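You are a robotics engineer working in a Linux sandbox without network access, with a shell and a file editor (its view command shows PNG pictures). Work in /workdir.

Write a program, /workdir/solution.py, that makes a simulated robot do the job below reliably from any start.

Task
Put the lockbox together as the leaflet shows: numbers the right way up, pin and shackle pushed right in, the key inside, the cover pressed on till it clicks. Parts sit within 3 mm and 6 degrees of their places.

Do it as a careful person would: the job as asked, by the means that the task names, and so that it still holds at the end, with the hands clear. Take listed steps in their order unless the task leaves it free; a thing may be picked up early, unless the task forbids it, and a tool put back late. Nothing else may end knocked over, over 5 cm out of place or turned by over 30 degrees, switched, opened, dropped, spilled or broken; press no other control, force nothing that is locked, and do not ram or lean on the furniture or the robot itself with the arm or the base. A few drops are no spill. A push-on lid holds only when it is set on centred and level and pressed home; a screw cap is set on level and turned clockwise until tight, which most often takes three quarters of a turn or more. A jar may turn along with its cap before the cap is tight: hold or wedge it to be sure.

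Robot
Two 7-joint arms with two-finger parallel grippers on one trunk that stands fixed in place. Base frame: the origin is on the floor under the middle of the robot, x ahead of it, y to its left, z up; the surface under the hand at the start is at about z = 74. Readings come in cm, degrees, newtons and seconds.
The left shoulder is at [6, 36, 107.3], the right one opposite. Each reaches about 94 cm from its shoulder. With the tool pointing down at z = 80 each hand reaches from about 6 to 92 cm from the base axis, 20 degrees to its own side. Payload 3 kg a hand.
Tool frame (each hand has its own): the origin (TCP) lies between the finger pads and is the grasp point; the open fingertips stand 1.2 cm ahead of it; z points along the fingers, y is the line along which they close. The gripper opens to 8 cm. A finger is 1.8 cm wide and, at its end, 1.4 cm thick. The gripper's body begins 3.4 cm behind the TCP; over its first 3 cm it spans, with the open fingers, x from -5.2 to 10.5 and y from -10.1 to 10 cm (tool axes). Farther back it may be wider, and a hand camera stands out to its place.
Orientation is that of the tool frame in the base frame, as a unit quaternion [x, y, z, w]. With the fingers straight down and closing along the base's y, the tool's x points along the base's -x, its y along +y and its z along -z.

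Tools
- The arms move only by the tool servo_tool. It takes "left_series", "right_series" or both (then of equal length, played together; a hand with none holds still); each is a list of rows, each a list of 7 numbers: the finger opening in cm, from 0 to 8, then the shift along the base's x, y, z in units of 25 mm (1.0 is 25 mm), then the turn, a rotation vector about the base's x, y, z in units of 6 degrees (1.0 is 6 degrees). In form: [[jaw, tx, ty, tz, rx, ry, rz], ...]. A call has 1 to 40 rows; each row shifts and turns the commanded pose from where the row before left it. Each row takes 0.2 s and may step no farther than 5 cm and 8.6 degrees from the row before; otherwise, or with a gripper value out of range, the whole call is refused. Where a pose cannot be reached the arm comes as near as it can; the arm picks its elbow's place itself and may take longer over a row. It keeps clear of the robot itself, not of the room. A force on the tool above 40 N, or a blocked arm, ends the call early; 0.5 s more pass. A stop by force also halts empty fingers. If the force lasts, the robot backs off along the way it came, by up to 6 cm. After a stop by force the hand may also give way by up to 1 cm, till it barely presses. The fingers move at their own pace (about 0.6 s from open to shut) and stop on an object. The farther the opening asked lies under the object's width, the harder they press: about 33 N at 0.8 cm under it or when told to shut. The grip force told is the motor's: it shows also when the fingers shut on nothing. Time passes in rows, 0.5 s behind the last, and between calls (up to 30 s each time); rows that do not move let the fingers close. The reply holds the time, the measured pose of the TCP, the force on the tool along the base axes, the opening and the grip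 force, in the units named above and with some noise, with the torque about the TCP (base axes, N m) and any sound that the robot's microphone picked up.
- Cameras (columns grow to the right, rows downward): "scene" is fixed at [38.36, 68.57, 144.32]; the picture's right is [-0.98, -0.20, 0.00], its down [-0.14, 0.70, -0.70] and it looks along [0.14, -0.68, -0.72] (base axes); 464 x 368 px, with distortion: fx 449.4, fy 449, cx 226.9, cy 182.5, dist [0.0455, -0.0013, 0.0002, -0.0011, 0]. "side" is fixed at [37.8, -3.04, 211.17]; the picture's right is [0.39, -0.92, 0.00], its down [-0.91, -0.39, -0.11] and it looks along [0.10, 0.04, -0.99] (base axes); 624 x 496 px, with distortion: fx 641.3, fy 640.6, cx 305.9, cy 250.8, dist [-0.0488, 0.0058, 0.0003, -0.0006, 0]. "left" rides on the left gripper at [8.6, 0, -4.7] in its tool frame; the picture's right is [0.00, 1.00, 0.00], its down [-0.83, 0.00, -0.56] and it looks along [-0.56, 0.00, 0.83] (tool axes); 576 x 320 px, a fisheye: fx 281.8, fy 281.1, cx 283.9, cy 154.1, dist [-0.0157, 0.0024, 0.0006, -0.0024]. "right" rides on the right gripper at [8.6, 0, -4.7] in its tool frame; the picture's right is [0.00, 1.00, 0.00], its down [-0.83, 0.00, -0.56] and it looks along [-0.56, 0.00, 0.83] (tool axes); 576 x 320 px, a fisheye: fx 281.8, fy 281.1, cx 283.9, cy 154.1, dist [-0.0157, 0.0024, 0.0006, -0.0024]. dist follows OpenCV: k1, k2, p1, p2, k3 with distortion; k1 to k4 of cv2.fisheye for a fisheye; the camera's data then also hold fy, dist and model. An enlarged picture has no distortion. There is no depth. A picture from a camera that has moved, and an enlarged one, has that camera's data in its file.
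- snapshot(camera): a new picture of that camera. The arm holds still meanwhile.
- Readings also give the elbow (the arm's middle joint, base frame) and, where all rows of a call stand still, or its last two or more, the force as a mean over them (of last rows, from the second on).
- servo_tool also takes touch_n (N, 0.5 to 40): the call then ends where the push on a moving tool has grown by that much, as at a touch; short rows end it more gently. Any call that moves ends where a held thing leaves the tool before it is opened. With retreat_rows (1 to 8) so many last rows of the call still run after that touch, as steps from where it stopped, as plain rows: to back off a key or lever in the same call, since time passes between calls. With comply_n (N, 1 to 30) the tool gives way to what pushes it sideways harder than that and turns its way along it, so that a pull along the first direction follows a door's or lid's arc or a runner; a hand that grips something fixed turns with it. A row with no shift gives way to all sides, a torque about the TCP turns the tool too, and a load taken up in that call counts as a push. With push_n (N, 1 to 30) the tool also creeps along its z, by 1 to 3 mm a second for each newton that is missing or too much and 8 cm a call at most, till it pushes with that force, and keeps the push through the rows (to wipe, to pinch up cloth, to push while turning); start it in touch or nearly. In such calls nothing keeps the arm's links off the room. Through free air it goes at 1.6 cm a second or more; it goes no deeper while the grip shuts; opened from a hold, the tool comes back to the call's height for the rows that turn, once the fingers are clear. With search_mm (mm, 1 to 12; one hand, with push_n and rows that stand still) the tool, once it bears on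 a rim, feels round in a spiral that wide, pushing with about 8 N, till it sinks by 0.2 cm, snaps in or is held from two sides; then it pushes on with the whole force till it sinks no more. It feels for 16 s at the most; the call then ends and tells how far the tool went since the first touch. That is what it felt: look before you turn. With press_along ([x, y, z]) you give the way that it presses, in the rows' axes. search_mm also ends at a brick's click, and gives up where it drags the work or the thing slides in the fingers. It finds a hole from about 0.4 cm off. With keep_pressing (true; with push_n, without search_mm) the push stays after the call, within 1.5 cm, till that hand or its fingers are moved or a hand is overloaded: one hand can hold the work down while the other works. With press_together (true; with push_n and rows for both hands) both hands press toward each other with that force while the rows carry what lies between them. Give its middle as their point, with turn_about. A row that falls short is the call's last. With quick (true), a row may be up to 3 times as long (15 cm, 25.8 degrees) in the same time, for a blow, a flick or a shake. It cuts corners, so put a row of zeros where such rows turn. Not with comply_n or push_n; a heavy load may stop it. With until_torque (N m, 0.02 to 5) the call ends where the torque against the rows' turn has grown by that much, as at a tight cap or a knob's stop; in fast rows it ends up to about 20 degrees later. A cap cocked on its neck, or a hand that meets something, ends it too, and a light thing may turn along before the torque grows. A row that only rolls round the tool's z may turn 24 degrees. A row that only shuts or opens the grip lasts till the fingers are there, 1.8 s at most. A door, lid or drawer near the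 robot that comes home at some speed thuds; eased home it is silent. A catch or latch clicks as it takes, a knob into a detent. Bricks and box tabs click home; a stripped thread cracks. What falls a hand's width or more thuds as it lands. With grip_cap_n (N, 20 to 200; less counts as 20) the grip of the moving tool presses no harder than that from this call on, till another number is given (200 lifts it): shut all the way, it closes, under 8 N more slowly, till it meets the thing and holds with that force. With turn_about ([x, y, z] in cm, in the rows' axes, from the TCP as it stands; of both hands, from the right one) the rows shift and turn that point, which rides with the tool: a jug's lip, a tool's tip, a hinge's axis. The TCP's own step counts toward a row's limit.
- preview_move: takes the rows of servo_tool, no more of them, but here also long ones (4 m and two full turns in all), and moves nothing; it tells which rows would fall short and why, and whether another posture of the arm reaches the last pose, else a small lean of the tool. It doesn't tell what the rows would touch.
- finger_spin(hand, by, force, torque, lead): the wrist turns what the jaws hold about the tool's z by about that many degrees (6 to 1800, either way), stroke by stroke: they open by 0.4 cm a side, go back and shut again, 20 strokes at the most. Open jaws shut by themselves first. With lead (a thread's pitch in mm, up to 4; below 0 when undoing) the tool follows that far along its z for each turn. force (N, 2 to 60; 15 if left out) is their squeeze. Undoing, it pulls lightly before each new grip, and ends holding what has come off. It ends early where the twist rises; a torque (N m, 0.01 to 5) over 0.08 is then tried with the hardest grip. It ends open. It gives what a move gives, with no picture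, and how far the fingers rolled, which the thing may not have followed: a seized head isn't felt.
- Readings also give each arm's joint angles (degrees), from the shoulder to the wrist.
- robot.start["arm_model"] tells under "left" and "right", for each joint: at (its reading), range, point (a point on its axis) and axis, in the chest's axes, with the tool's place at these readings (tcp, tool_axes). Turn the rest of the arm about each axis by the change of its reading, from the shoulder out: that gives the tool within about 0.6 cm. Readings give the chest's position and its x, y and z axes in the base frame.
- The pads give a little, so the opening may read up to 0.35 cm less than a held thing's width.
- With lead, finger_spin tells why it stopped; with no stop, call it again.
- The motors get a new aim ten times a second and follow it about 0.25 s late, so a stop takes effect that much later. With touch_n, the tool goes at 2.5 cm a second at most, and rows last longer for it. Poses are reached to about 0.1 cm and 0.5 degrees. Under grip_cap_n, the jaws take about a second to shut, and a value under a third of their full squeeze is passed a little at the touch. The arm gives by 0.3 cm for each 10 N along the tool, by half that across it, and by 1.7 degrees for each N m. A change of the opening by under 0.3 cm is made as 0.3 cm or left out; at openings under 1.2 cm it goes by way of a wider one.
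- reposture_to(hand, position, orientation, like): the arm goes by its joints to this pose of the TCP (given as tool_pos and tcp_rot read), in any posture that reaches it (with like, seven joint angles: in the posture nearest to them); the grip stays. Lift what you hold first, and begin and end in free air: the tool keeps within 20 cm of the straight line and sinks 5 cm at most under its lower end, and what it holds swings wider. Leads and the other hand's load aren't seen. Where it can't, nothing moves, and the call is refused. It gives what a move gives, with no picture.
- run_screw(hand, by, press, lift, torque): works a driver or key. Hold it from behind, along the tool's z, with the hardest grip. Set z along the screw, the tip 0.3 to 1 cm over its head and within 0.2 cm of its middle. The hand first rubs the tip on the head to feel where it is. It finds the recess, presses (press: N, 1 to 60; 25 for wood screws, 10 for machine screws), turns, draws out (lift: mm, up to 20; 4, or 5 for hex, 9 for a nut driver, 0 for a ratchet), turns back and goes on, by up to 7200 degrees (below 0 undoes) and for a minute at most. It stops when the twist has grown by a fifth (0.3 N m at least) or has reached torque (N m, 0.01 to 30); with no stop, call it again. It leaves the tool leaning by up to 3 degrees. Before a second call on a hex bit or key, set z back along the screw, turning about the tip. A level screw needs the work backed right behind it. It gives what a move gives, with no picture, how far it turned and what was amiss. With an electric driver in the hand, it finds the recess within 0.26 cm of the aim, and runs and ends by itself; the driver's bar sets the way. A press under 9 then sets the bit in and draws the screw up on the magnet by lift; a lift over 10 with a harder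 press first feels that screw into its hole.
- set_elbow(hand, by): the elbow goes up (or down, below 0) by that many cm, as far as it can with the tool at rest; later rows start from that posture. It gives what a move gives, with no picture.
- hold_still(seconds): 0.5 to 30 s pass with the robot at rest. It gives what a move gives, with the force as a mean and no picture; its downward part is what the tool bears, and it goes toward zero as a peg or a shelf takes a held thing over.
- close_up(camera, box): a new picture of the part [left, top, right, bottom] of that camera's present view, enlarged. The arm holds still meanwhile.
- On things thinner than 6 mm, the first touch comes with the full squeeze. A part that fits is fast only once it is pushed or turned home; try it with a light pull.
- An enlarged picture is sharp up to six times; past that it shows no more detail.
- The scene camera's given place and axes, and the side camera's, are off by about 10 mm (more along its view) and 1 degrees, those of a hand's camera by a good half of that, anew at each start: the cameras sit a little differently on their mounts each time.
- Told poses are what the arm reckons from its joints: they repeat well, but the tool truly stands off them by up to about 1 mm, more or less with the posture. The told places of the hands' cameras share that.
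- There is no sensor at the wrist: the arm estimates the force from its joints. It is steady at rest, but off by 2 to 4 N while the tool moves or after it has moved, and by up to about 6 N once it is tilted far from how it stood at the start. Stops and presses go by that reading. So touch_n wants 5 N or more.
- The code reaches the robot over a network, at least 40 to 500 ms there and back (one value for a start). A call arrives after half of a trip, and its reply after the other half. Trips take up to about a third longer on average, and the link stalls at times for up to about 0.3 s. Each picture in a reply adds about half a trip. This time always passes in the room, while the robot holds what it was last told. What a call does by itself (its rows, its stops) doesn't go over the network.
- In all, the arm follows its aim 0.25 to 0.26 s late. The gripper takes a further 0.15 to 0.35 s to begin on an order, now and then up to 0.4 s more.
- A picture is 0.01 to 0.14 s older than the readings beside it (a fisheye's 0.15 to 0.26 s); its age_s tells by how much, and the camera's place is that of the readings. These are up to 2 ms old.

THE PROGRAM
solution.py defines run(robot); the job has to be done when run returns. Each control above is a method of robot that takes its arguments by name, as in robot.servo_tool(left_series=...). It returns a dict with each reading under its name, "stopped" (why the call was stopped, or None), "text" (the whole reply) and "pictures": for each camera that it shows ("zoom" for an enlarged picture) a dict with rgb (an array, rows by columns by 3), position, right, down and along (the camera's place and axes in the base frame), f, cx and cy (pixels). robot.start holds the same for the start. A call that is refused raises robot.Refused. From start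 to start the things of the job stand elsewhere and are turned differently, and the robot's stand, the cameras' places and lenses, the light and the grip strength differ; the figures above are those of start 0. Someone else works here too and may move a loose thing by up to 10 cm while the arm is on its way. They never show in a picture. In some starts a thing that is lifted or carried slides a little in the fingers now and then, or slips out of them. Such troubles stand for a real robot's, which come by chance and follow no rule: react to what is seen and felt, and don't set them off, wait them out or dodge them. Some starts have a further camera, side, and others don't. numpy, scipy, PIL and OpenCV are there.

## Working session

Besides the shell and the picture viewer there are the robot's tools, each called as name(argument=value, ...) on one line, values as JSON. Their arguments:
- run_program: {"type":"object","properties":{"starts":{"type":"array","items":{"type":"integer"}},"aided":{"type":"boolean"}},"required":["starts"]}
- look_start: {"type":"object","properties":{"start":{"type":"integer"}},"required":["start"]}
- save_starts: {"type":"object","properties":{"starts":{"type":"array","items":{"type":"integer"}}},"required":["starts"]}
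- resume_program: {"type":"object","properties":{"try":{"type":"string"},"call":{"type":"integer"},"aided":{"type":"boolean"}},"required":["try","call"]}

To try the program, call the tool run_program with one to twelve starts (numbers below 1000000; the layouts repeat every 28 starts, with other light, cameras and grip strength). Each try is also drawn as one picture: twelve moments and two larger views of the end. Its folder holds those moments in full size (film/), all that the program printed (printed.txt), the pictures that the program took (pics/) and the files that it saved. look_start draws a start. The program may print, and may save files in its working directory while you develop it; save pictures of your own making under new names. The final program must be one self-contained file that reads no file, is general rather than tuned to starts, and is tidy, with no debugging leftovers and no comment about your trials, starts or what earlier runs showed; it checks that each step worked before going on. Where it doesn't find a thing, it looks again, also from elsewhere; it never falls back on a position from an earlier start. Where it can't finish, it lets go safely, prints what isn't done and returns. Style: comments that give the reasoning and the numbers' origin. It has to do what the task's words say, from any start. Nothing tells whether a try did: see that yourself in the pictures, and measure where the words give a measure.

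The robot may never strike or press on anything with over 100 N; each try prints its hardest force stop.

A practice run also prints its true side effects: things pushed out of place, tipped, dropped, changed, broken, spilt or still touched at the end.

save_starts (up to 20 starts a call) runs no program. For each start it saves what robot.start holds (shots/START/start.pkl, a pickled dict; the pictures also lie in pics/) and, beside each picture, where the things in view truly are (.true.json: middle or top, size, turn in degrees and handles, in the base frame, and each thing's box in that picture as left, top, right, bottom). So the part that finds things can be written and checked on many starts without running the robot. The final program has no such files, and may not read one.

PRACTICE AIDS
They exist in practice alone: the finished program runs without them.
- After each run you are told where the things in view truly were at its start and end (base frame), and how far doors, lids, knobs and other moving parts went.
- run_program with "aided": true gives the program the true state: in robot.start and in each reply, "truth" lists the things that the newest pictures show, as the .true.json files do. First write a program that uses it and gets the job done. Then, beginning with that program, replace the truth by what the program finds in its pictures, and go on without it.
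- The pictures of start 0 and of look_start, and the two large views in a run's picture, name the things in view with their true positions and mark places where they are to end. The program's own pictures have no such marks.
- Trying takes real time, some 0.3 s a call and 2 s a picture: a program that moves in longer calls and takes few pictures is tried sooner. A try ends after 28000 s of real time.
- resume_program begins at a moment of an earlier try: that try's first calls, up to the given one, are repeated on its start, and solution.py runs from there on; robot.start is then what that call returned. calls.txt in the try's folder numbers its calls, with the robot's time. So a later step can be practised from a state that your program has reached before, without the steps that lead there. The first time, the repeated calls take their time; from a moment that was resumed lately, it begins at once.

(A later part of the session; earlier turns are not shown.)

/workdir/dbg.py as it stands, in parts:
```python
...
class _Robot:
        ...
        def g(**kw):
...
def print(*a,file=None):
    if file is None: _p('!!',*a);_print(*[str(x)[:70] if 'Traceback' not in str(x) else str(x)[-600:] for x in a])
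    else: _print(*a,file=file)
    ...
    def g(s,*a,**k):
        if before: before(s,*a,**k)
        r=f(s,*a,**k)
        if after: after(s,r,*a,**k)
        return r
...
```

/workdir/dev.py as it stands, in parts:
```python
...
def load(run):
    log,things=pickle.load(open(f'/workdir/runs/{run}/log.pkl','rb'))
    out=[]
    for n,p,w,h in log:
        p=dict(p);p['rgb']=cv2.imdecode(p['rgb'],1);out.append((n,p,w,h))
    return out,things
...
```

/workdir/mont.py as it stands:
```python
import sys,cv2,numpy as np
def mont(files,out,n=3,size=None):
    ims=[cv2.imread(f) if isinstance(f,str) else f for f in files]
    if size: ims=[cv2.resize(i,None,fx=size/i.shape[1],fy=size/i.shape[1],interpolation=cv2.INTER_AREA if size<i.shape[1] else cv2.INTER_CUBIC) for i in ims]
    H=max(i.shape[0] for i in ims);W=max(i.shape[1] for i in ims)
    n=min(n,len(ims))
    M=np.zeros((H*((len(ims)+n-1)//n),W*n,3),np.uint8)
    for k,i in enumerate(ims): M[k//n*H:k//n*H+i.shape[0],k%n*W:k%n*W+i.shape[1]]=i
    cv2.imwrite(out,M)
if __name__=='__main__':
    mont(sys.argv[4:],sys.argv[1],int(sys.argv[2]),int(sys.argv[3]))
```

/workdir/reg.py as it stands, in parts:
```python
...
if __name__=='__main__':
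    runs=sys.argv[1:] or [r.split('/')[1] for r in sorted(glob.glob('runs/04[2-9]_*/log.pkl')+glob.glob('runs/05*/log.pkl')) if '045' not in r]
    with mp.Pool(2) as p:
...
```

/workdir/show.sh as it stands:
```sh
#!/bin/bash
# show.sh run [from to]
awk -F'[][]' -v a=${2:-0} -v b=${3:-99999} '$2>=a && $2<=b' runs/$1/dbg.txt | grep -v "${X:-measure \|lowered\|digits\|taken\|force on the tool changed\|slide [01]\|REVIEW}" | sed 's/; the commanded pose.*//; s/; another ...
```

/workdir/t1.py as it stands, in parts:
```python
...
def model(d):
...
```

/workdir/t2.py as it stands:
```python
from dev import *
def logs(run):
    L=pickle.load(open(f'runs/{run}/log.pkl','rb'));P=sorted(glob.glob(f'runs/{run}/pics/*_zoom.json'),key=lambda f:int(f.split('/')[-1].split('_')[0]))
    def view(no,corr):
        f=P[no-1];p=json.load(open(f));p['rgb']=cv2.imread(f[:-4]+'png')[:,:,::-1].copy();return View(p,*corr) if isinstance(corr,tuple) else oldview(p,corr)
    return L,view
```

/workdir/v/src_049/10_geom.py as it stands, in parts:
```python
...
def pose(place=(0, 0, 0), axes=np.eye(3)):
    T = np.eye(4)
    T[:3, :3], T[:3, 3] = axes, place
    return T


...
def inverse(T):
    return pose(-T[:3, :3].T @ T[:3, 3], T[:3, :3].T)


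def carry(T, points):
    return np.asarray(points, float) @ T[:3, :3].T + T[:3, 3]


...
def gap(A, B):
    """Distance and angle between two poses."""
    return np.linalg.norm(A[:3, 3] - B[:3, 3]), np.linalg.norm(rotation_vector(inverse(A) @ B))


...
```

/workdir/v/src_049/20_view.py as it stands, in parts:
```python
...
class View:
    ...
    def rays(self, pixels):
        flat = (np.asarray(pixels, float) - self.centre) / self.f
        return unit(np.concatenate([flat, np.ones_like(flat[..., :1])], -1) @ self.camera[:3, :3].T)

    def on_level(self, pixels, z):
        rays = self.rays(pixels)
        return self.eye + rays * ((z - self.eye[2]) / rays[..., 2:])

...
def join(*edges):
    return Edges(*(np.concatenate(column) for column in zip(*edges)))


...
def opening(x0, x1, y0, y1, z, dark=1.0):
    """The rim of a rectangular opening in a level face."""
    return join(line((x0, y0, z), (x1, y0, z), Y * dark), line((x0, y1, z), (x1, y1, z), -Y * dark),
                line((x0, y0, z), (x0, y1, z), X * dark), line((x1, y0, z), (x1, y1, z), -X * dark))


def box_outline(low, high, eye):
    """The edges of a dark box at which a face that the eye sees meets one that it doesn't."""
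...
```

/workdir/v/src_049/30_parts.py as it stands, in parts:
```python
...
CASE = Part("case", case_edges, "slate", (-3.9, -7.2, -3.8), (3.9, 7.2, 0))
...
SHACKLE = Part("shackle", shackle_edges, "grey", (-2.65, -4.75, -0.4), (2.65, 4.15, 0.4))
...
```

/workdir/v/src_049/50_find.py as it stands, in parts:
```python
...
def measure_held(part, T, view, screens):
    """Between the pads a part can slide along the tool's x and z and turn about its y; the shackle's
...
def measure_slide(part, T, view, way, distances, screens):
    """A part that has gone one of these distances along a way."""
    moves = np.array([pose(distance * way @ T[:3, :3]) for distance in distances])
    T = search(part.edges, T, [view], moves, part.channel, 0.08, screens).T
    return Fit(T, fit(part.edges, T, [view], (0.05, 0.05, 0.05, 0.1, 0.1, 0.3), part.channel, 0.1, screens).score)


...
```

View /workdir/v/a.png

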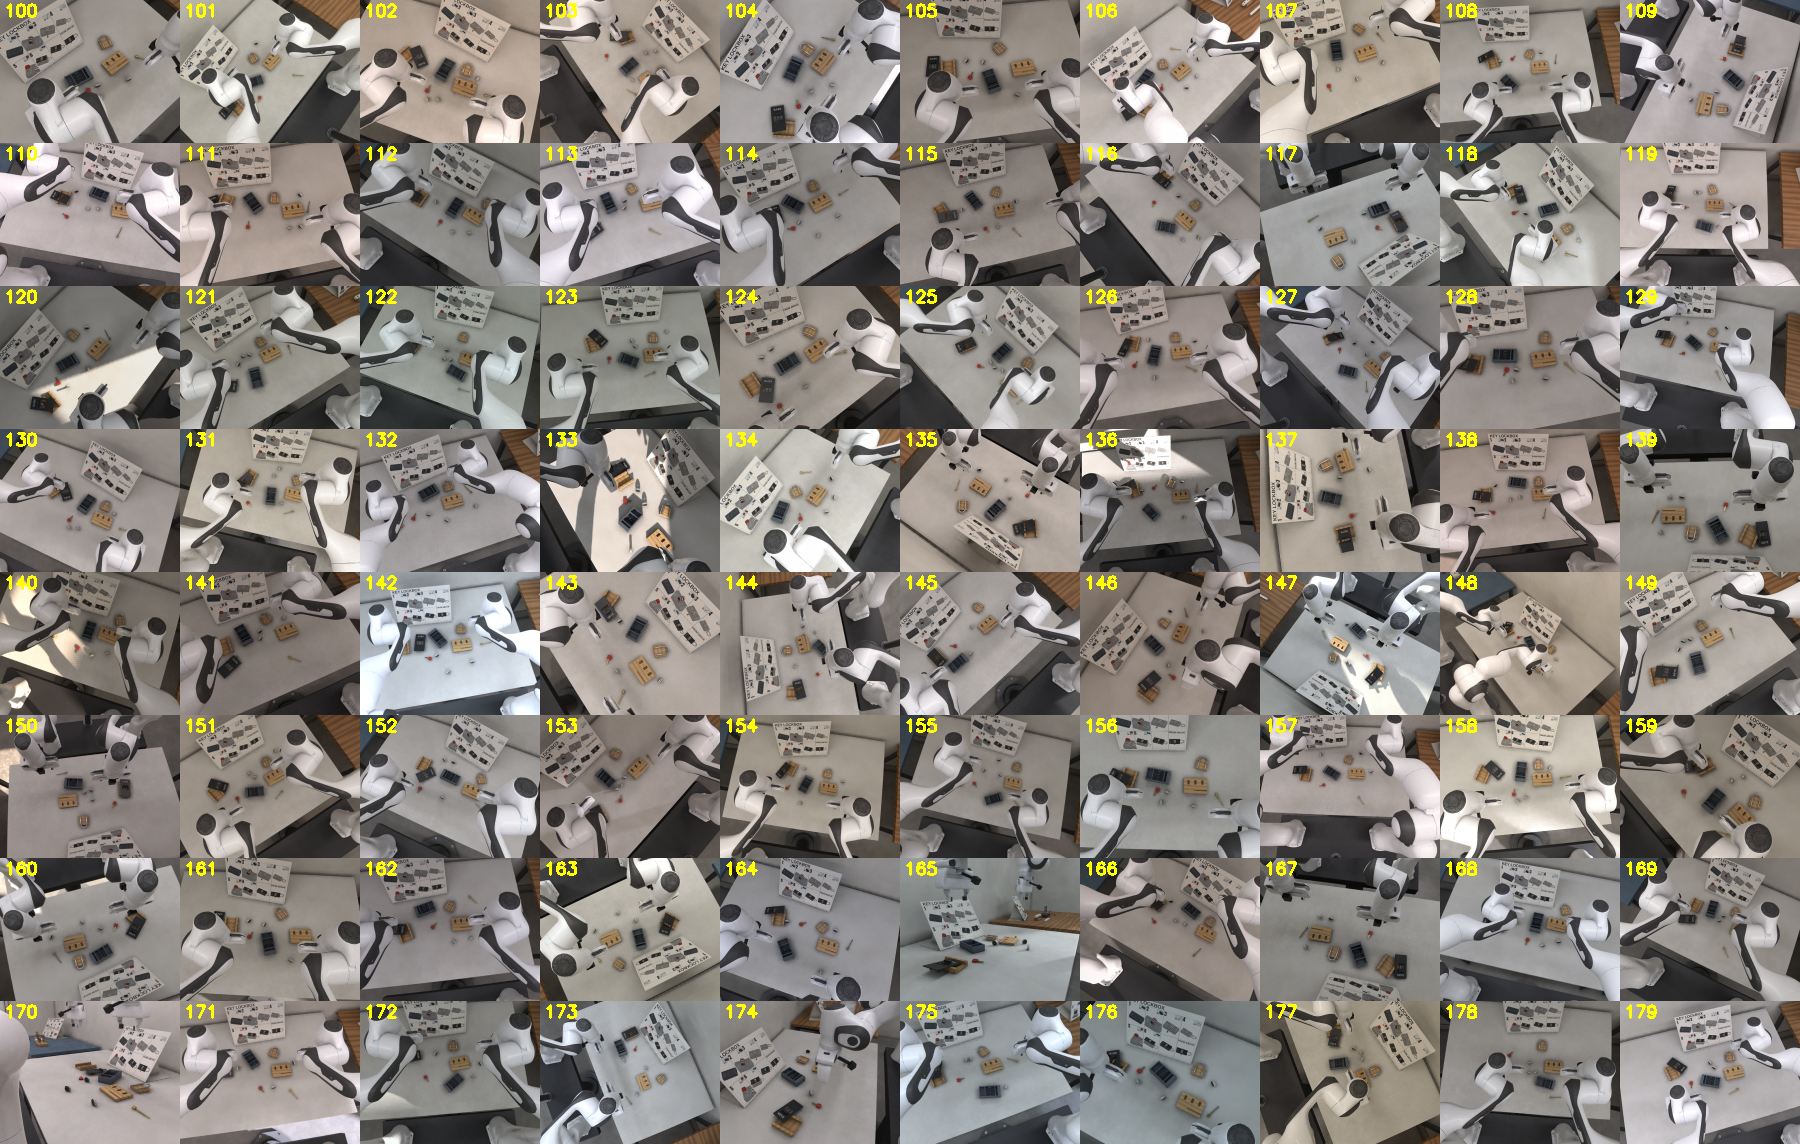

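```bash
cd /workdir && X="zzz" ./show.sh 049_start62 219 285 | grep -v "stop\|lowered"; X="zzz" ./show.sh 049_start62 426 465 | grep -v "stop\|lowered"; grep -h "held shackle" runs/04[2-9]*/dbg.txt | awk '{print $5}' | sort | uniq -c | awk '{printf "%s×%s ",$2,$1}'; echo;  grep -h "measure shackle" runs/04[2-9]*/dbg.txt | awk '{print $5}' | sort | uniq -c | awk '{printf "%s×%s ",$2,$1}'; R=runs/049_start62; python3 mont.py v/a.png 3 600 $(ls $R/n2[2-4]*pin* $R/n2[2-4]*held* $R/n2[2-4]*case* $R/n24*slide* $R/n4[2-5]*held*)
```

```text
[219] 351s   digits 0.38
[219] 351s   digits 0.80
[219] 351s   digits -0.28
[219] 351s   review wheel 2 True 
[219] 351s REVIEW done: 3
[219] 351s PLAN pin : pin at [ 64.5 -24. ] 126, right arm, cost 0.2 (grip 0 lean 0) 
[224] 360s   measure pin 0.97 [-0.07 -0.07  0.    0.23]
[228] 364s   measure pin 0.97 [-0.02  0.   -0.    0.02]
[235] 374s   taken, width 1.18
[240] 383s   held pin 0.96 [-0.09  0.    0.02 -0.    1.36 -0.03]
[241] 383s   measure case 0.97 [-0.02 -0.04  0.05  0.11]
[248] 394s   slide 0.96 0.60
[248] 394s   slide_home False [ 7.05  0.05 -0.03 -0.06 -0.25 -0.01] [ 0.1 -0.6  1.2]
[256] 403s   held pin 0.96 [-0.02  0.    0.04  0.    1.2  -0.1 ]
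[257] 403s   measure case 0.94 [ 0.61  0.    0.03 -0.08]
[265] 415s   slide 0.91 0.55
[265] 415s   slide_home False [ 7.01  0.05  0.06  0.05 -0.28 -0.06] [ 0.5  0.7 -0.8]
[273] 424s   held pin 0.96 [-0.01 -0.    0.04  0.    1.06  0.05]
[274] 424s   measure case 0.94 [ 0.55  0.06  0.07 -0.08]
[283] 438s   slide 0.07 0.60
[283] 438s   slide_home False [ 6.5   0.06 -0.19 -0.02 -0.14  0.34] [ 0.6 -1.1  2.8]
[426] 619s   review pin False 
[426] 619s REVIEW done: 3
[426] 619s SURVEY case(42.9 -0.8 37) cover(66.9 37.3 157) key(54.8 27.9 -10) pin(64.6 -24.1 126) shackle(77.2 -7.7 -98)
[426] 619s PLAN pin : pin at [ 64.6 -24.1] 126, right arm, cost 0.2 (grip 0 lean 0) 
[431] 645s   measure pin 0.97 [ 0.   -0.08 -0.   -0.15]
[435] 649s   measure pin 0.97 [ 0.03 -0.01 -0.   -0.15]
[439] 656s   taken, width 1.18
[444] 665s   held pin 0.96 [-0.1   0.    0.03 -0.    1.61 -0.05]
[445] 665s   measure case 0.96 [-0.09  0.08  0.01  0.09]
[454] 678s   slide 0.91 0.50
[456] 681s   slide 0.45 -0.30
[458] 685s   slide 0.89 -0.10
[460] 688s   slide 0.89 0.20
[460] 688s   slide_home True [-0.02  0.13  0.    0.28 -0.36  0.15] [4.4 3.8 1.3]
0.34×3 0.42×1 0.43×2 0.44×1 0.53×1 0.68×1 0.72×1 0.73×1 0.79×2 0.80×1 0.81×2 0.82×1 0.84×1 0.85×3 0.86×1 0.88×2 0.89×2 0.90×3 0.93×1 0.94×1 0.95×1 0.96×2 0.97×4 0.99×1 
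0.00×1 0.16×1 0.18×1 0.21×1 0.23×2 0.24×2 0.26×1 0.27×1 0.28×1 0.30×2 0.31×1 0.33×3 0.34×2 0.35×2 0.36×1 0.38×2 0.39×2 0.40×2 0.42×2 0.43×3 0.44×1 0.46×5 0.47×1 0.48×1 0.49×3 0.50×2 0.51×2 0.52×3 0.53×2 0.55×7 0.56×1 0.57×5 0.58×5 0.59×5 0.60×4 0.61×9 0.62×3 0.63×1 0.64×7 0.65×5 0.66×2 0.67×3 0.68×3 0.70×4 0.71×1 0.72×2 0.74×1 
```

View /workdir/v/a.png

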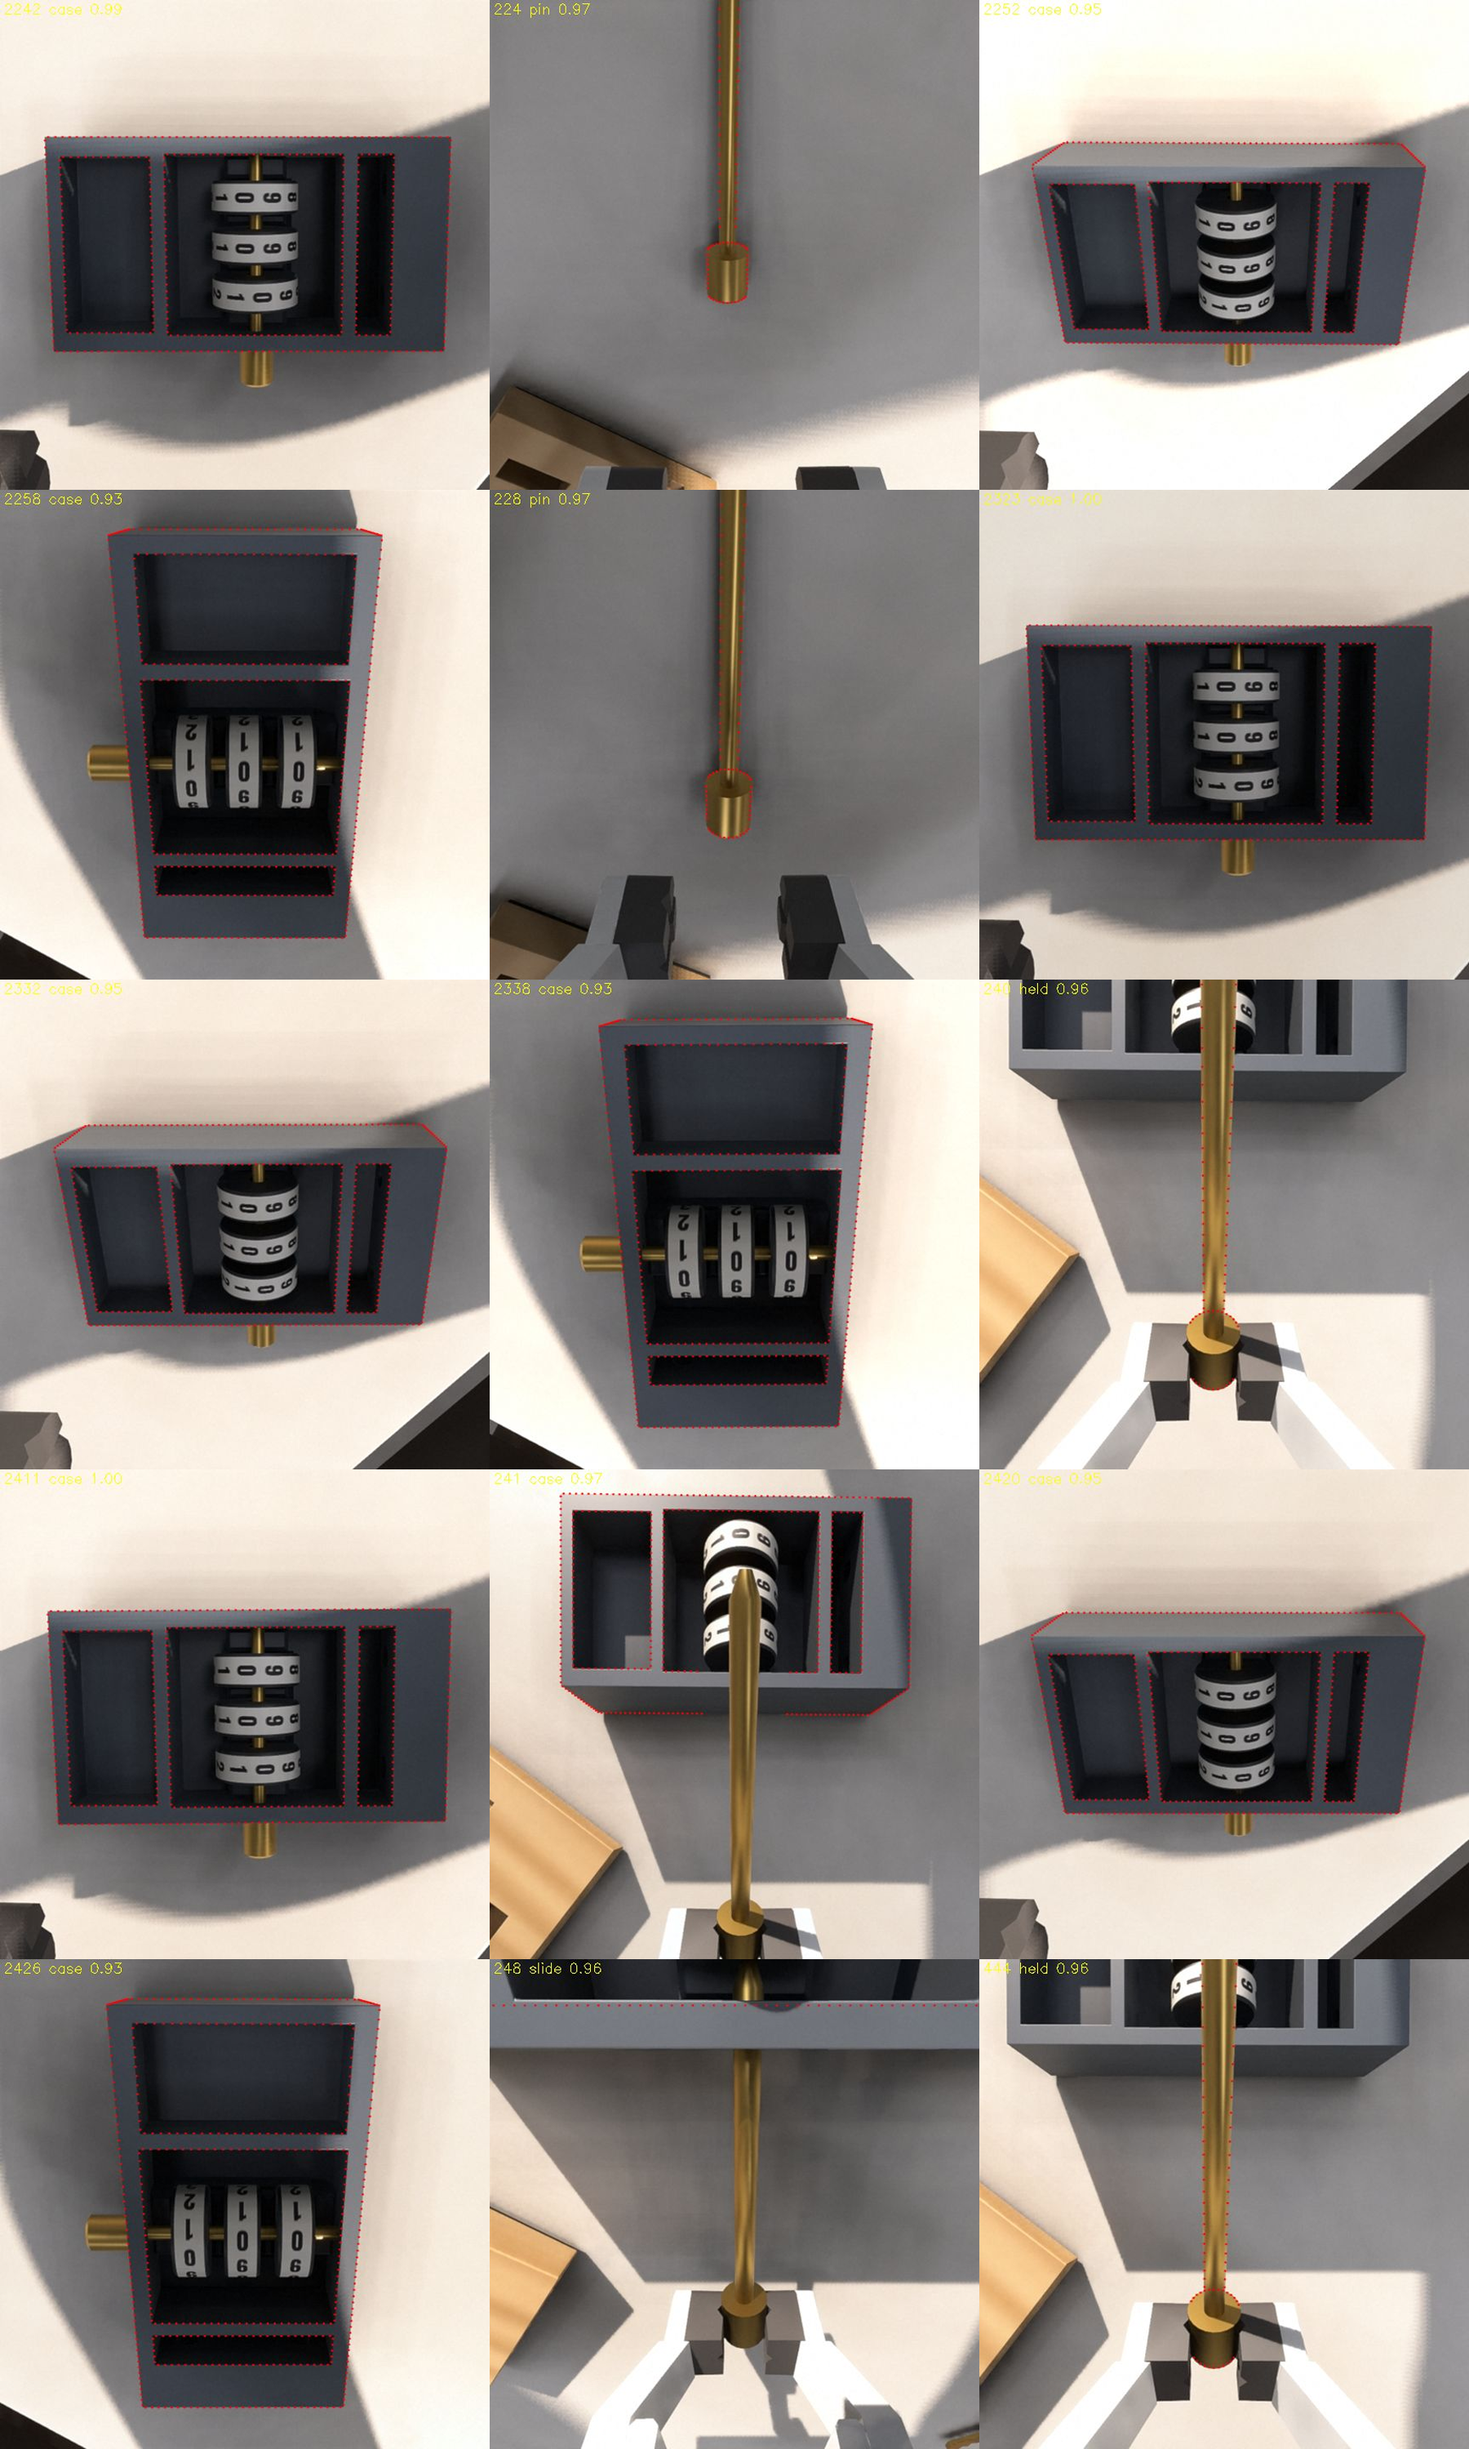

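```bash
cd /workdir && cat > t73.py <<'EOF'
from t2 import *
def unsigned(model): return lambda eye:(lambda e:e._replace(inward=0*e.inward))(model(eye))
def case2(eye):
    o=box_outline((-3.9,-7.2,-3.63),(3.9,7.2,0),eye)
    return join(o._replace(inward=0*o.inward),opening(-3.2,3.2,-6.7,-3.51,0),opening(-3.29,3.29,-3.0,3.4,0),opening(-3.29,3.29,3.93,5.2,0))
C2=replace(CASE,edges=case2);S2=replace(SHACKLE,edges=unsigned(shackle_edges))
for f in sorted(glob.glob('runs/04[2-9]_*/log.pkl')):
    run=f.split('/')[1];L,view=logs(run);a=[];b=[]
    for e in L:
        if sys.argv[1]=='slide' and e['kind']=='slide':
            v=view(e['no'],e['corr']);g=measure_slide(C2,e['T'],v,e['way'],np.arange(-.3,2.0,.05),e['screens'])
            d0,d1=[(T-e['T'])[:3,3]@e['way'] for T in (e['out'],g.T)]
            if abs(d0-d1)>.12 or g.score<.6 or e['score']<.6: a.append('%d: %.2f(%.2f)->%.2f(%.2f)'%(e['call'],d0,e['score'],d1,g.score))
        if sys.argv[1]=='held' and e['kind']=='held' and e['part']=='shackle':
            v=view(e['no'],e['corr']);globals()['SHACKLE']=S2;g=measure_held(S2,e['T'],v,e['screens'])
            a.append('%d: %.2f->%.2f d %.2f %.1f'%(e['call'],e['score'],g.score,*gap(g.T,e['out'])))
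    if a: print(run,*a,sep=' | ')
EOF
export OMP_NUM_THREADS=1; python3 t73.py slide > v/o1.txt & python3 t73.py held > v/o2.txt; wait; cat v/o1.txt; echo; cat v/o2.txt
```

```text
042_start21 | 228: 0.20(0.57)->0.70(0.98)
046_start53 | 239: 0.20(1.00)->-0.00(1.00)
048_start57 | 328: -0.00(0.56)->-0.00(0.56)
048_start58 | 275: 0.25(0.50)->0.25(0.53)
049_start62 | 248: 0.60(0.96)->-0.00(1.00) | 265: 0.55(0.91)->-0.05(1.00) | 283: 0.60(0.07)->0.05(1.00) | 300: 0.60(0.93)->-0.05(1.00) | 315: 0.70(0.96)->0.15(1.00) | 332: 0.60(0.96)->-0.00(1.00) | 348: -0.30(0.06)->-0.30(0.06) | 454: 0.50(0.91)->-0.05(0.98) | 456: -0.30(0.45)->0.00(0.74) | 460: 0.20(0.89)->-0.30(0.62)
049_start64 | 250: 0.15(0.00)->0.05(1.00) | 266: -0.30(0.29)->-0.05(1.00) | 284: 0.25(0.00)->0.25(0.00) | 300: 0.15(0.00)->-0.00(0.00) | 318: -0.30(0.47)->-0.30(0.47) | 320: 1.65(0.17)->1.65(0.17) | 433: 0.20(1.00)->0.00(0.93)
049_start67 | 408: 0.20(0.49)->0.20(0.53)

042_start11 | 371: 0.88->0.90 d 0.00 0.1
042_start12 | 555: 0.90->0.94 d 0.00 0.1
042_start14 | 528: 0.96->0.96 d 0.00 0.0
042_start17 | 296: 0.85->0.89 d 0.01 0.3
042_start21 | 304: 0.89->0.91 d 0.00 0.0
043_start43 | 297: 0.82->0.85 d 0.01 0.4
043_start44 | 281: 0.85->0.91 d 0.01 0.4
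043_start46 | 1223: 0.81->0.83 d 0.00 0.2
043_start47 | 272: 0.80->0.75 d 0.08 3.5 | 396: 0.86->0.87 d 0.00 0.0
043_start48 | 279: 0.97->0.97 d 0.01 0.2
043_start50 | 424: 0.84->0.89 d 0.03 1.3
045_start46 | 315: 0.95->0.95 d 0.00 0.1
046_start51 | 330: 0.93->0.94 d 0.00 0.0
046_start52 | 665: 0.97->0.98 d 0.00 0.2
046_start53 | 276: 0.81->0.89 d 0.00 0.1
046_start54 | 258: 0.72->0.84 d 0.03 1.5
046_start55 | 312: 0.79->0.83 d 0.00 0.2
046_start56 | 273: 0.85->0.88 d 0.00 0.3
048_start57 | 357: 0.94->0.96 d 0.00 0.0
048_start58 | 309: 0.68->0.74 d 0.01 0.2
048_start59 | 385: 0.97->0.97 d 0.00 0.1
048_start60 | 450: 0.89->0.89 d 0.00 0.1
048_start61 | 318: 0.97->0.97 d 0.00 0.2
048_start80 | 691: 0.96->0.96 d 0.00 0.2
049_start62 | 492: 0.43->0.85 d 0.13 0.4 | 630: 0.42->0.75 d 0.07 0.4 | 972: 0.53->0.87 d 0.24 3.6 | 1096: 0.34->0.84 d 0.26 0.4 | 1203: 0.34->0.90 d 0.25 2.0 | 1309: 0.34->0.72 d 0.24 1.2 | 1416: 0.44->0.64 d 0.44 5.1 | 1563: 0.43->0.87 d 0.10 0.7
049_start63 | 310: 0.79->0.82 d 0.00 0.0
049_start64 | 495: 0.99->0.99 d 0.00 0.2
049_start65 | 389: 0.90->0.79 d 0.10 3.9 | 490: 0.90->0.92 d 0.00 0.0
049_start66 | 309: 0.73->0.93 d 0.01 0.2
049_start67 | 438: 0.88->0.92 d 0.00 0.1
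```

```bash
cd /workdir && X="stop\|lowered\|digits\|review" ./show.sh 049_start64 225 330; python3 mont.py v/a.png 4 450 runs/049_start64/n{250,284,300,318,320}_slide.jpg runs/049_start62/n{348,456,460}_slide.jpg runs/042_start21/n228_slide.jpg runs/048_start57/n328_slide.jpg runs/048_start58/n275_slide.jpg runs/049_start67/n408_slide.jpg; sed -n '/def look(/,/def calibrate/p' src/40_arm.py
```

```text
[226] 343s   measure pin 0.96 [-0.11 -0.08  0.    0.19]
[229] 346s   measure pin 0.96 [ 0.04 -0.01  0.   -0.05]
[235] 355s   taken, width 1.2
[240] 365s   held pin 0.99 [ 0.05 -0.01 -0.09 -0.    1.68  0.46]
[241] 365s   measure case 1.00 [ 0.03 -0.07  0.    0.19]
[250] 377s   slide 0.00 0.15
[250] 377s   slide_home False [ 6.42  0.02  0.07 -0.21  0.18 -0.  ] [ 0.7 -0.1  1.1]
[256] 384s   held pin 0.93 [-0.   -0.    0.    0.    0.62 -0.2 ]
[257] 384s   measure case 1.00 [-0.02  0.03  0.04  0.03]
[266] 396s   slide 0.29 -0.30
[266] 396s   slide_home False [ 6.44 -0.03  0.2  -0.13  0.08  0.16] [-0.7  0.6  0.1]
[274] 404s   held pin 0.94 [ 0.    0.    0.   -0.   -0.08 -0.05]
[275] 404s   measure case 1.00 [ 0.   -0.01  0.03 -0.01]
[284] 416s   slide 0.00 0.25
[284] 416s   slide_home False [ 6.43  0.03 -0.11 -0.03  0.04 -0.24] [-1.3  0.9  0.8]
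[290] 422s   held pin 0.93 [-0.01 -0.   -0.    0.    1.59 -0.19]
[291] 422s   measure case 1.00 [-0.5   0.04  0.02 -0.05]
[300] 435s   slide 0.00 0.15
[300] 435s   slide_home False [6.5  0.17 0.04 0.07 0.04 0.21] [-1.1 -2.9  0.7]
[308] 443s   held pin 0.92 [-0.01  0.    0.01 -0.    0.51 -0.48]
[309] 443s   measure case 1.00 [-0.03 -0.04  0.03  0.06]
[318] 456s   slide 0.47 -0.30
[320] 459s   slide 0.17 1.65
[320] 459s   slide_home False [ 4.2  -0.22 -0.06  0.08 -0.33  0.12] [ 3.  -4.7  0.4]
[327] 467s   held pin 0.91 [-0.04 -0.   -0.    0.03  5.27  0.5 ]
[327] 467s !! the pin has slid far in the fingers; looking again
    def look(self, points):
        """An enlarged picture that shows these points, as far as the camera sees them."""
        seen = carry(inverse(self.T @ self.mount), points)
        off_axis = np.arctan2(np.linalg.norm(seen[:, :2], axis=1), seen[:, 2])
        pixels = unit(seen[:, :2]) * off_axis[:, None] * self.lens["f"] + (self.lens["cx"], self.lens["cy"])
        size = np.array(self.lens["rgb"].shape[1::-1])
        # An enlargement is sharp up to six times, so a smaller box gains nothing.
        half = np.clip(np.ptp(pixels, axis=0) / 2, size[0] / 12, 170)
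        half = np.minimum(half, size / 2)
        middle = np.clip((pixels.min(0) + pixels.max(0)) / 2, half, size - half)
        return self.look_in(np.r_[middle - half, middle + half])

    def look_in(self, box):
        reply = self.robot.close_up(camera=self.name, box=[int(v) for v in box])
        return View(reply["pictures"]["zoom"], self.T, self.mount)

    def calibrate(self):
```

View /workdir/v/a.png

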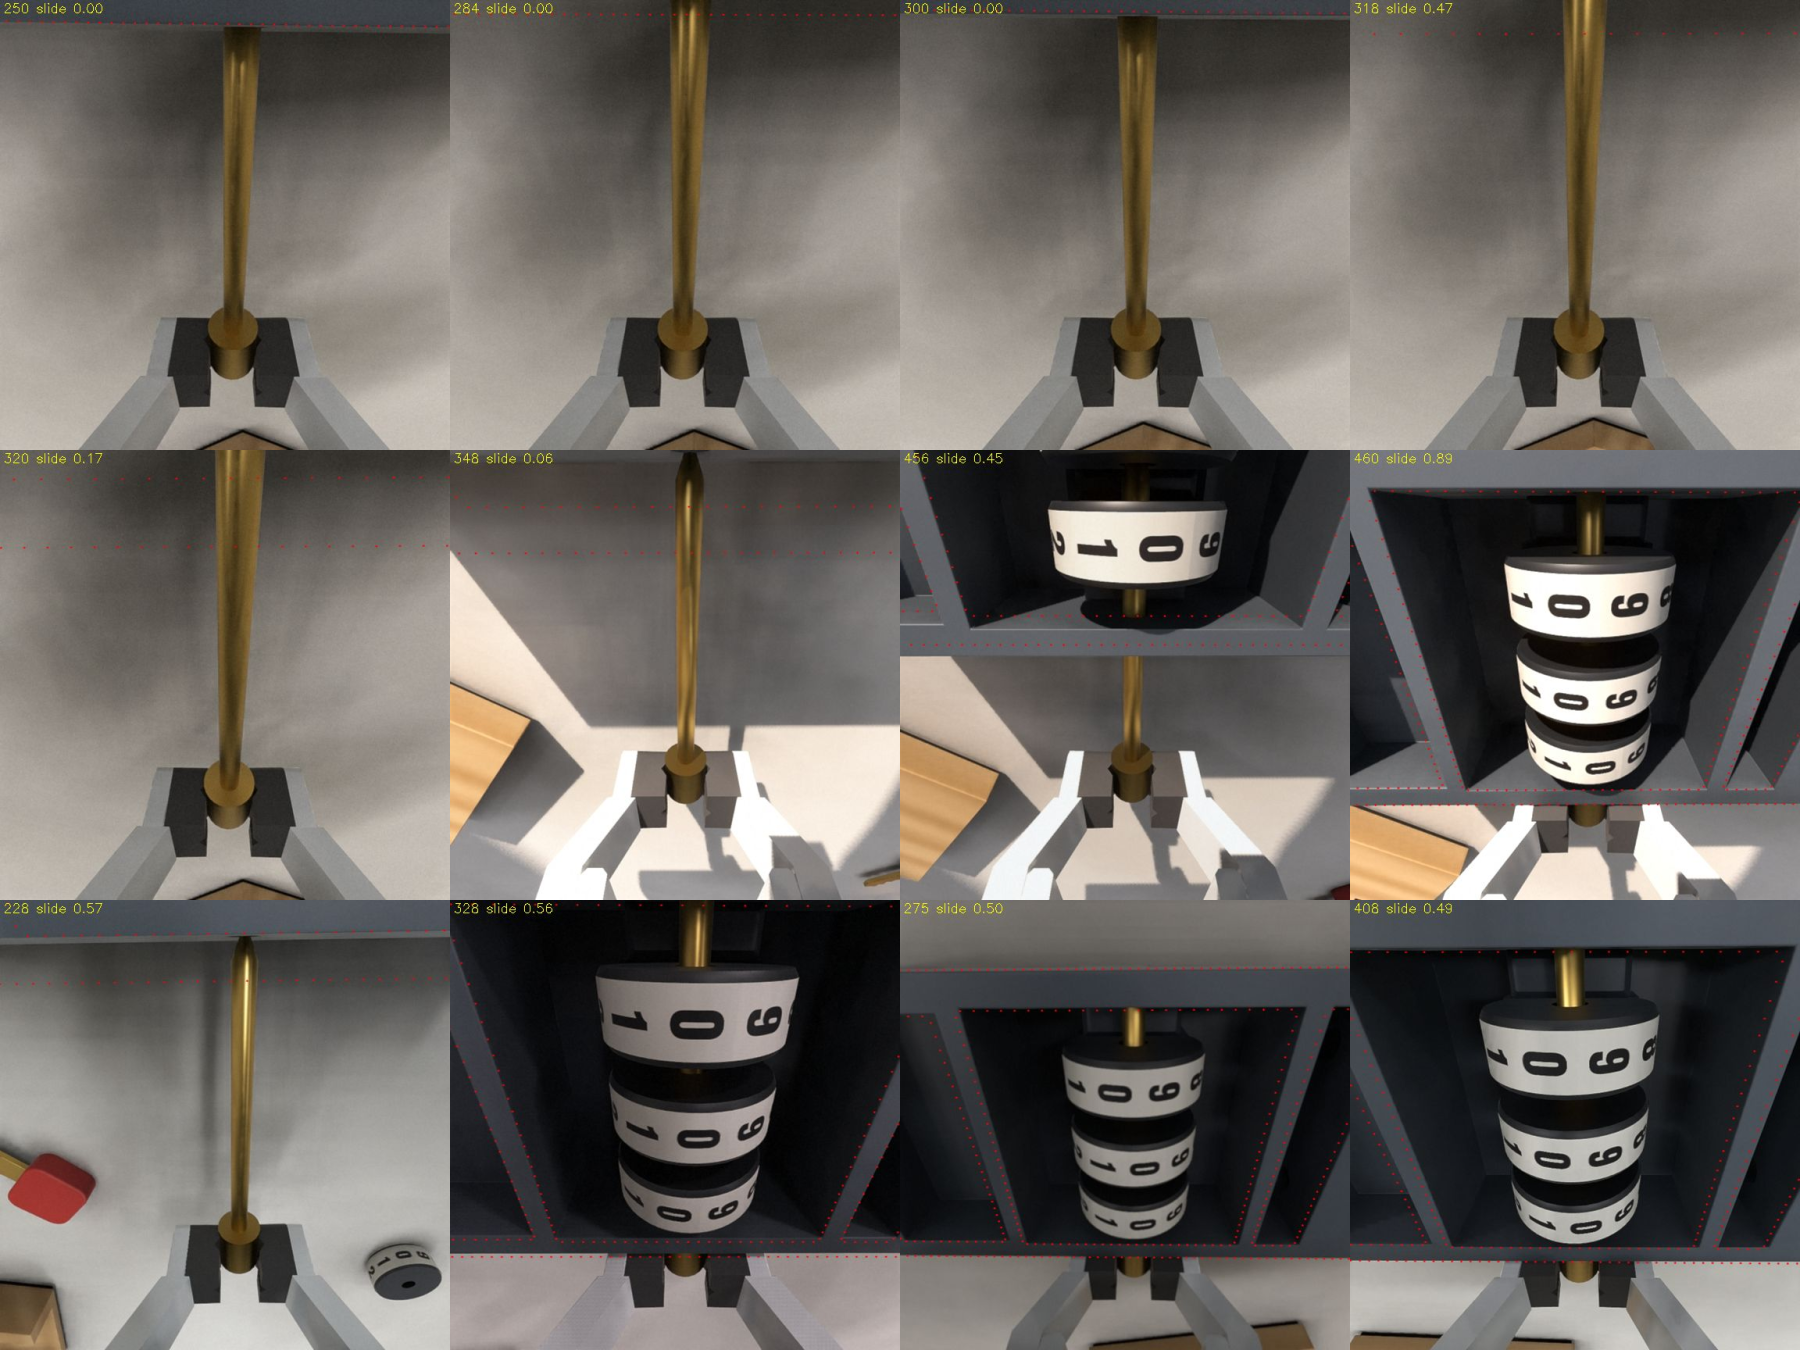

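```bash
cd /workdir && python3 - <<'EOF'
import pickle,numpy as np,glob,json
A=[]
for s in range(100,180):
    st=pickle.load(open(f'shots/{s}/start.pkl','rb'))
    for h in('left','right'):
        p=st['pictures'][h];A.append((np.degrees(p['cy']/p['f']),p['f'],p['cy'],*p['rgb'].shape[:2],p.get('model')=='fisheye'))
A=np.array(A,float);print(np.percentile(A,[0,5,25,50,75,95,100],axis=0).round(1))
from t2 import *
for run,call in(('049_start64',250),('049_start62',248),('042_start21',228),('046_start53',239)):
    L,view=logs(run);e=[e for e in L if e['kind']=='slide' and e['call']==call][0];v=view(e['no'],e['corr'])
    top=v.on_level([[v.rgb.shape[1]/2,0]],e['T'][2,3])[0];print(run,carry(inverse(v.tool),top),carry(inverse(e['T']),top),v.rgb.shape,v.f, np.degrees(np.arctan2(*carry(inverse(v.tool)@pose(v.eye),v.rays([[v.rgb.shape[1]/2,0]])[0])[[0,2]]-carry(inverse(v.tool),v.eye)[[0,2]])))
EOF
grep -c "slide_home False" runs/04[2-9]*/dbg.txt | grep -v ":0"; sed -n '/^class Arm/,/def look(/p' src/40_arm.py | head -50; sed -n '/def calibrate/,$p' src/40_arm.py
```

```text
[[ 31.3 281.8 154.1 320.  576.    1. ]
 [ 31.3 281.8 154.1 320.  576.    1. ]
 [ 31.3 281.8 154.1 320.  576.    1. ]
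 [ 31.3 281.8 154.1 320.  576.    1. ]
 [ 31.3 281.8 154.1 320.  576.    1. ]
 [ 31.3 281.8 154.1 320.  576.    1. ]
 [ 31.3 281.8 154.1 320.  576.    1. ]]
049_start64 [ 7.845 -0.185 -0.044] [ 3.662 -0.019  0.   ] (576, 576, 3) 351.9 3.2836465050181918
049_start62 [ 8.516 -0.213  0.18 ] [ 2.878  0.045 -0.   ] (576, 576, 3) 354.2 4.048082942760987
042_start21 [ 9.037 -0.326  0.371] [ 2.717 -0.063  0.   ] (576, 576, 3) 351.7 3.8524648477361674
046_start53 [ 7.916 -0.454  0.186] [ 3.667 -0.2    0.   ] (576, 576, 3) 351.7 3.757279023649628
runs/042_start21/dbg.txt:1
runs/049_start62/dbg.txt:7
runs/049_start64/dbg.txt:5
class Arm:
    def __init__(self, robot, name):
        self.robot, self.name = robot, name
        self.side = 1 if name == "left" else -1
        start = robot.start
        self.shoulder = np.add(start["chest position"], start["arm_model"][name]["point"][0])
        self.lens = start["pictures"][name]
        self.read(start)
        # The camera's pose on the tool: at first as it is told, which is some millimetres off.
        u, _, vt = np.linalg.svd(np.array([self.lens[axis] for axis in ("right", "down", "along")]).T)
        self.mount = self.told_mount = inverse(self.T) @ pose(self.lens["position"], u @ vt)
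        self.calibration = 0.0  # the score of the fit that gave the mount
        self.jaw = float(np.clip(self.width, 0, 8))
        self.clicked = False  # whether catches were heard to snap while it moved
        self.standby = hand_pose((33, 46 * self.side, 104), 0)  # beside the work, out of the other arm's way

    def read(self, reply):
        mine = {key[len(self.name) + 1:]: v for key, v in reply.items() if key.startswith(self.name + "_")}
        self.T = pose(mine["tool_pos"], Rotation.from_quat(mine["tcp_rot"]).as_matrix())
        self.width, self.force, self.joints = mine["width"], np.array(mine["force"]), mine["joint angles"]
        self.reply = reply

    # --- moving

    def wind(self, T):
        """About where the last joint stands at a pose; it goes from -119 to 209 on this scale."""
        x, y = T[:2, 3] - self.shoulder[:2]
        return (self.side * (math.degrees(math.atan2(y, x)) - lean_and_yaw(T)[1]) + 135) % 360 - 135

    def stretch(self, T):
        """Distance from the shoulder to the wrist, which lies 21 cm behind the TCP and 8.8 cm aside."""
        flange = T[:3, 3] - 21 * T[:3, 2] - self.shoulder
        return np.linalg.norm(flange - 8.8 * unit(flange - T[:3, 2] * (flange @ T[:3, 2])))

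    def comfortable(self, T):
        # Upper arm and forearm are 71.9 cm long together.
        return -107 < self.wind(T) < 197 and 24 < self.stretch(T) < 70.5

    def path(self, A, B, step):
        """Poses along the straight way from A to B, turning the way that the last joint allows."""
        (lean_a, yaw_a), (lean_b, yaw_b) = lean_and_yaw(A), lean_and_yaw(B)
        rough = self.side * (self.wind(A) - self.wind(B))
        spin = (yaw_b - yaw_a - rough + 180) % 360 - 180 + rough
        count = max(1, math.ceil(gap(A, B)[0] / step),
                    math.ceil((abs(spin) + np.linalg.norm(lean_b - lean_a)) / min(8.0, 4 * step)))
        return [pose(A[:3, 3] + s * (B[:3, 3] - A[:3, 3])) @ turn(lean_a + s * (lean_b - lean_a))
                @ turn(Z, yaw_a + s * spin) @ DOWN for s in np.arange(1, count + 1) / count]

    def through(self, goals, step):
        poses = [self.T]
    def calibrate(self):
        """Finds the camera's true place in the hand from the finger pads, seen at two openings."""
        views, models = [], []
        for width in (8.0, 2.5):
            self.set_jaw(width)
            for side in (1, -1):
                view = self.look(corners(self.T @ shift(0, side * (width / 2 + 0.6), 0), -np.ones(3), np.ones(3), 0.7))
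                view.camera = self.told_mount
                views.append(view)
                models.append(pad_edges(self.width))
        rough = search(models, np.eye(4), views, grid((1.8, 0.15), (1.5, 0.15), (1.8, 0.15), 0, 0, 0), blur=0.12).T
        pads = fit(models, rough, views, (1, 1, 1, 0.6, 0.6, 0.6), reach=0.15)
        pads = fit(models, pads.T, views, (1, 1, 1, 0.6, 0.6, 0.6), reach=0.05, prior=rough)
        if pads.score > self.calibration:
            self.mount, self.calibration = inverse(pads.T) @ self.told_mount, pads.score

    def aimed(self, target, distance, yaw, pitch=0.0):
        """The tool's pose that has the target in the middle of the picture."""
        T = hand_pose((0, 0, 0), yaw, pitch)
        return pose(target - carry(T @ self.mount, Z * distance)) @ T
```

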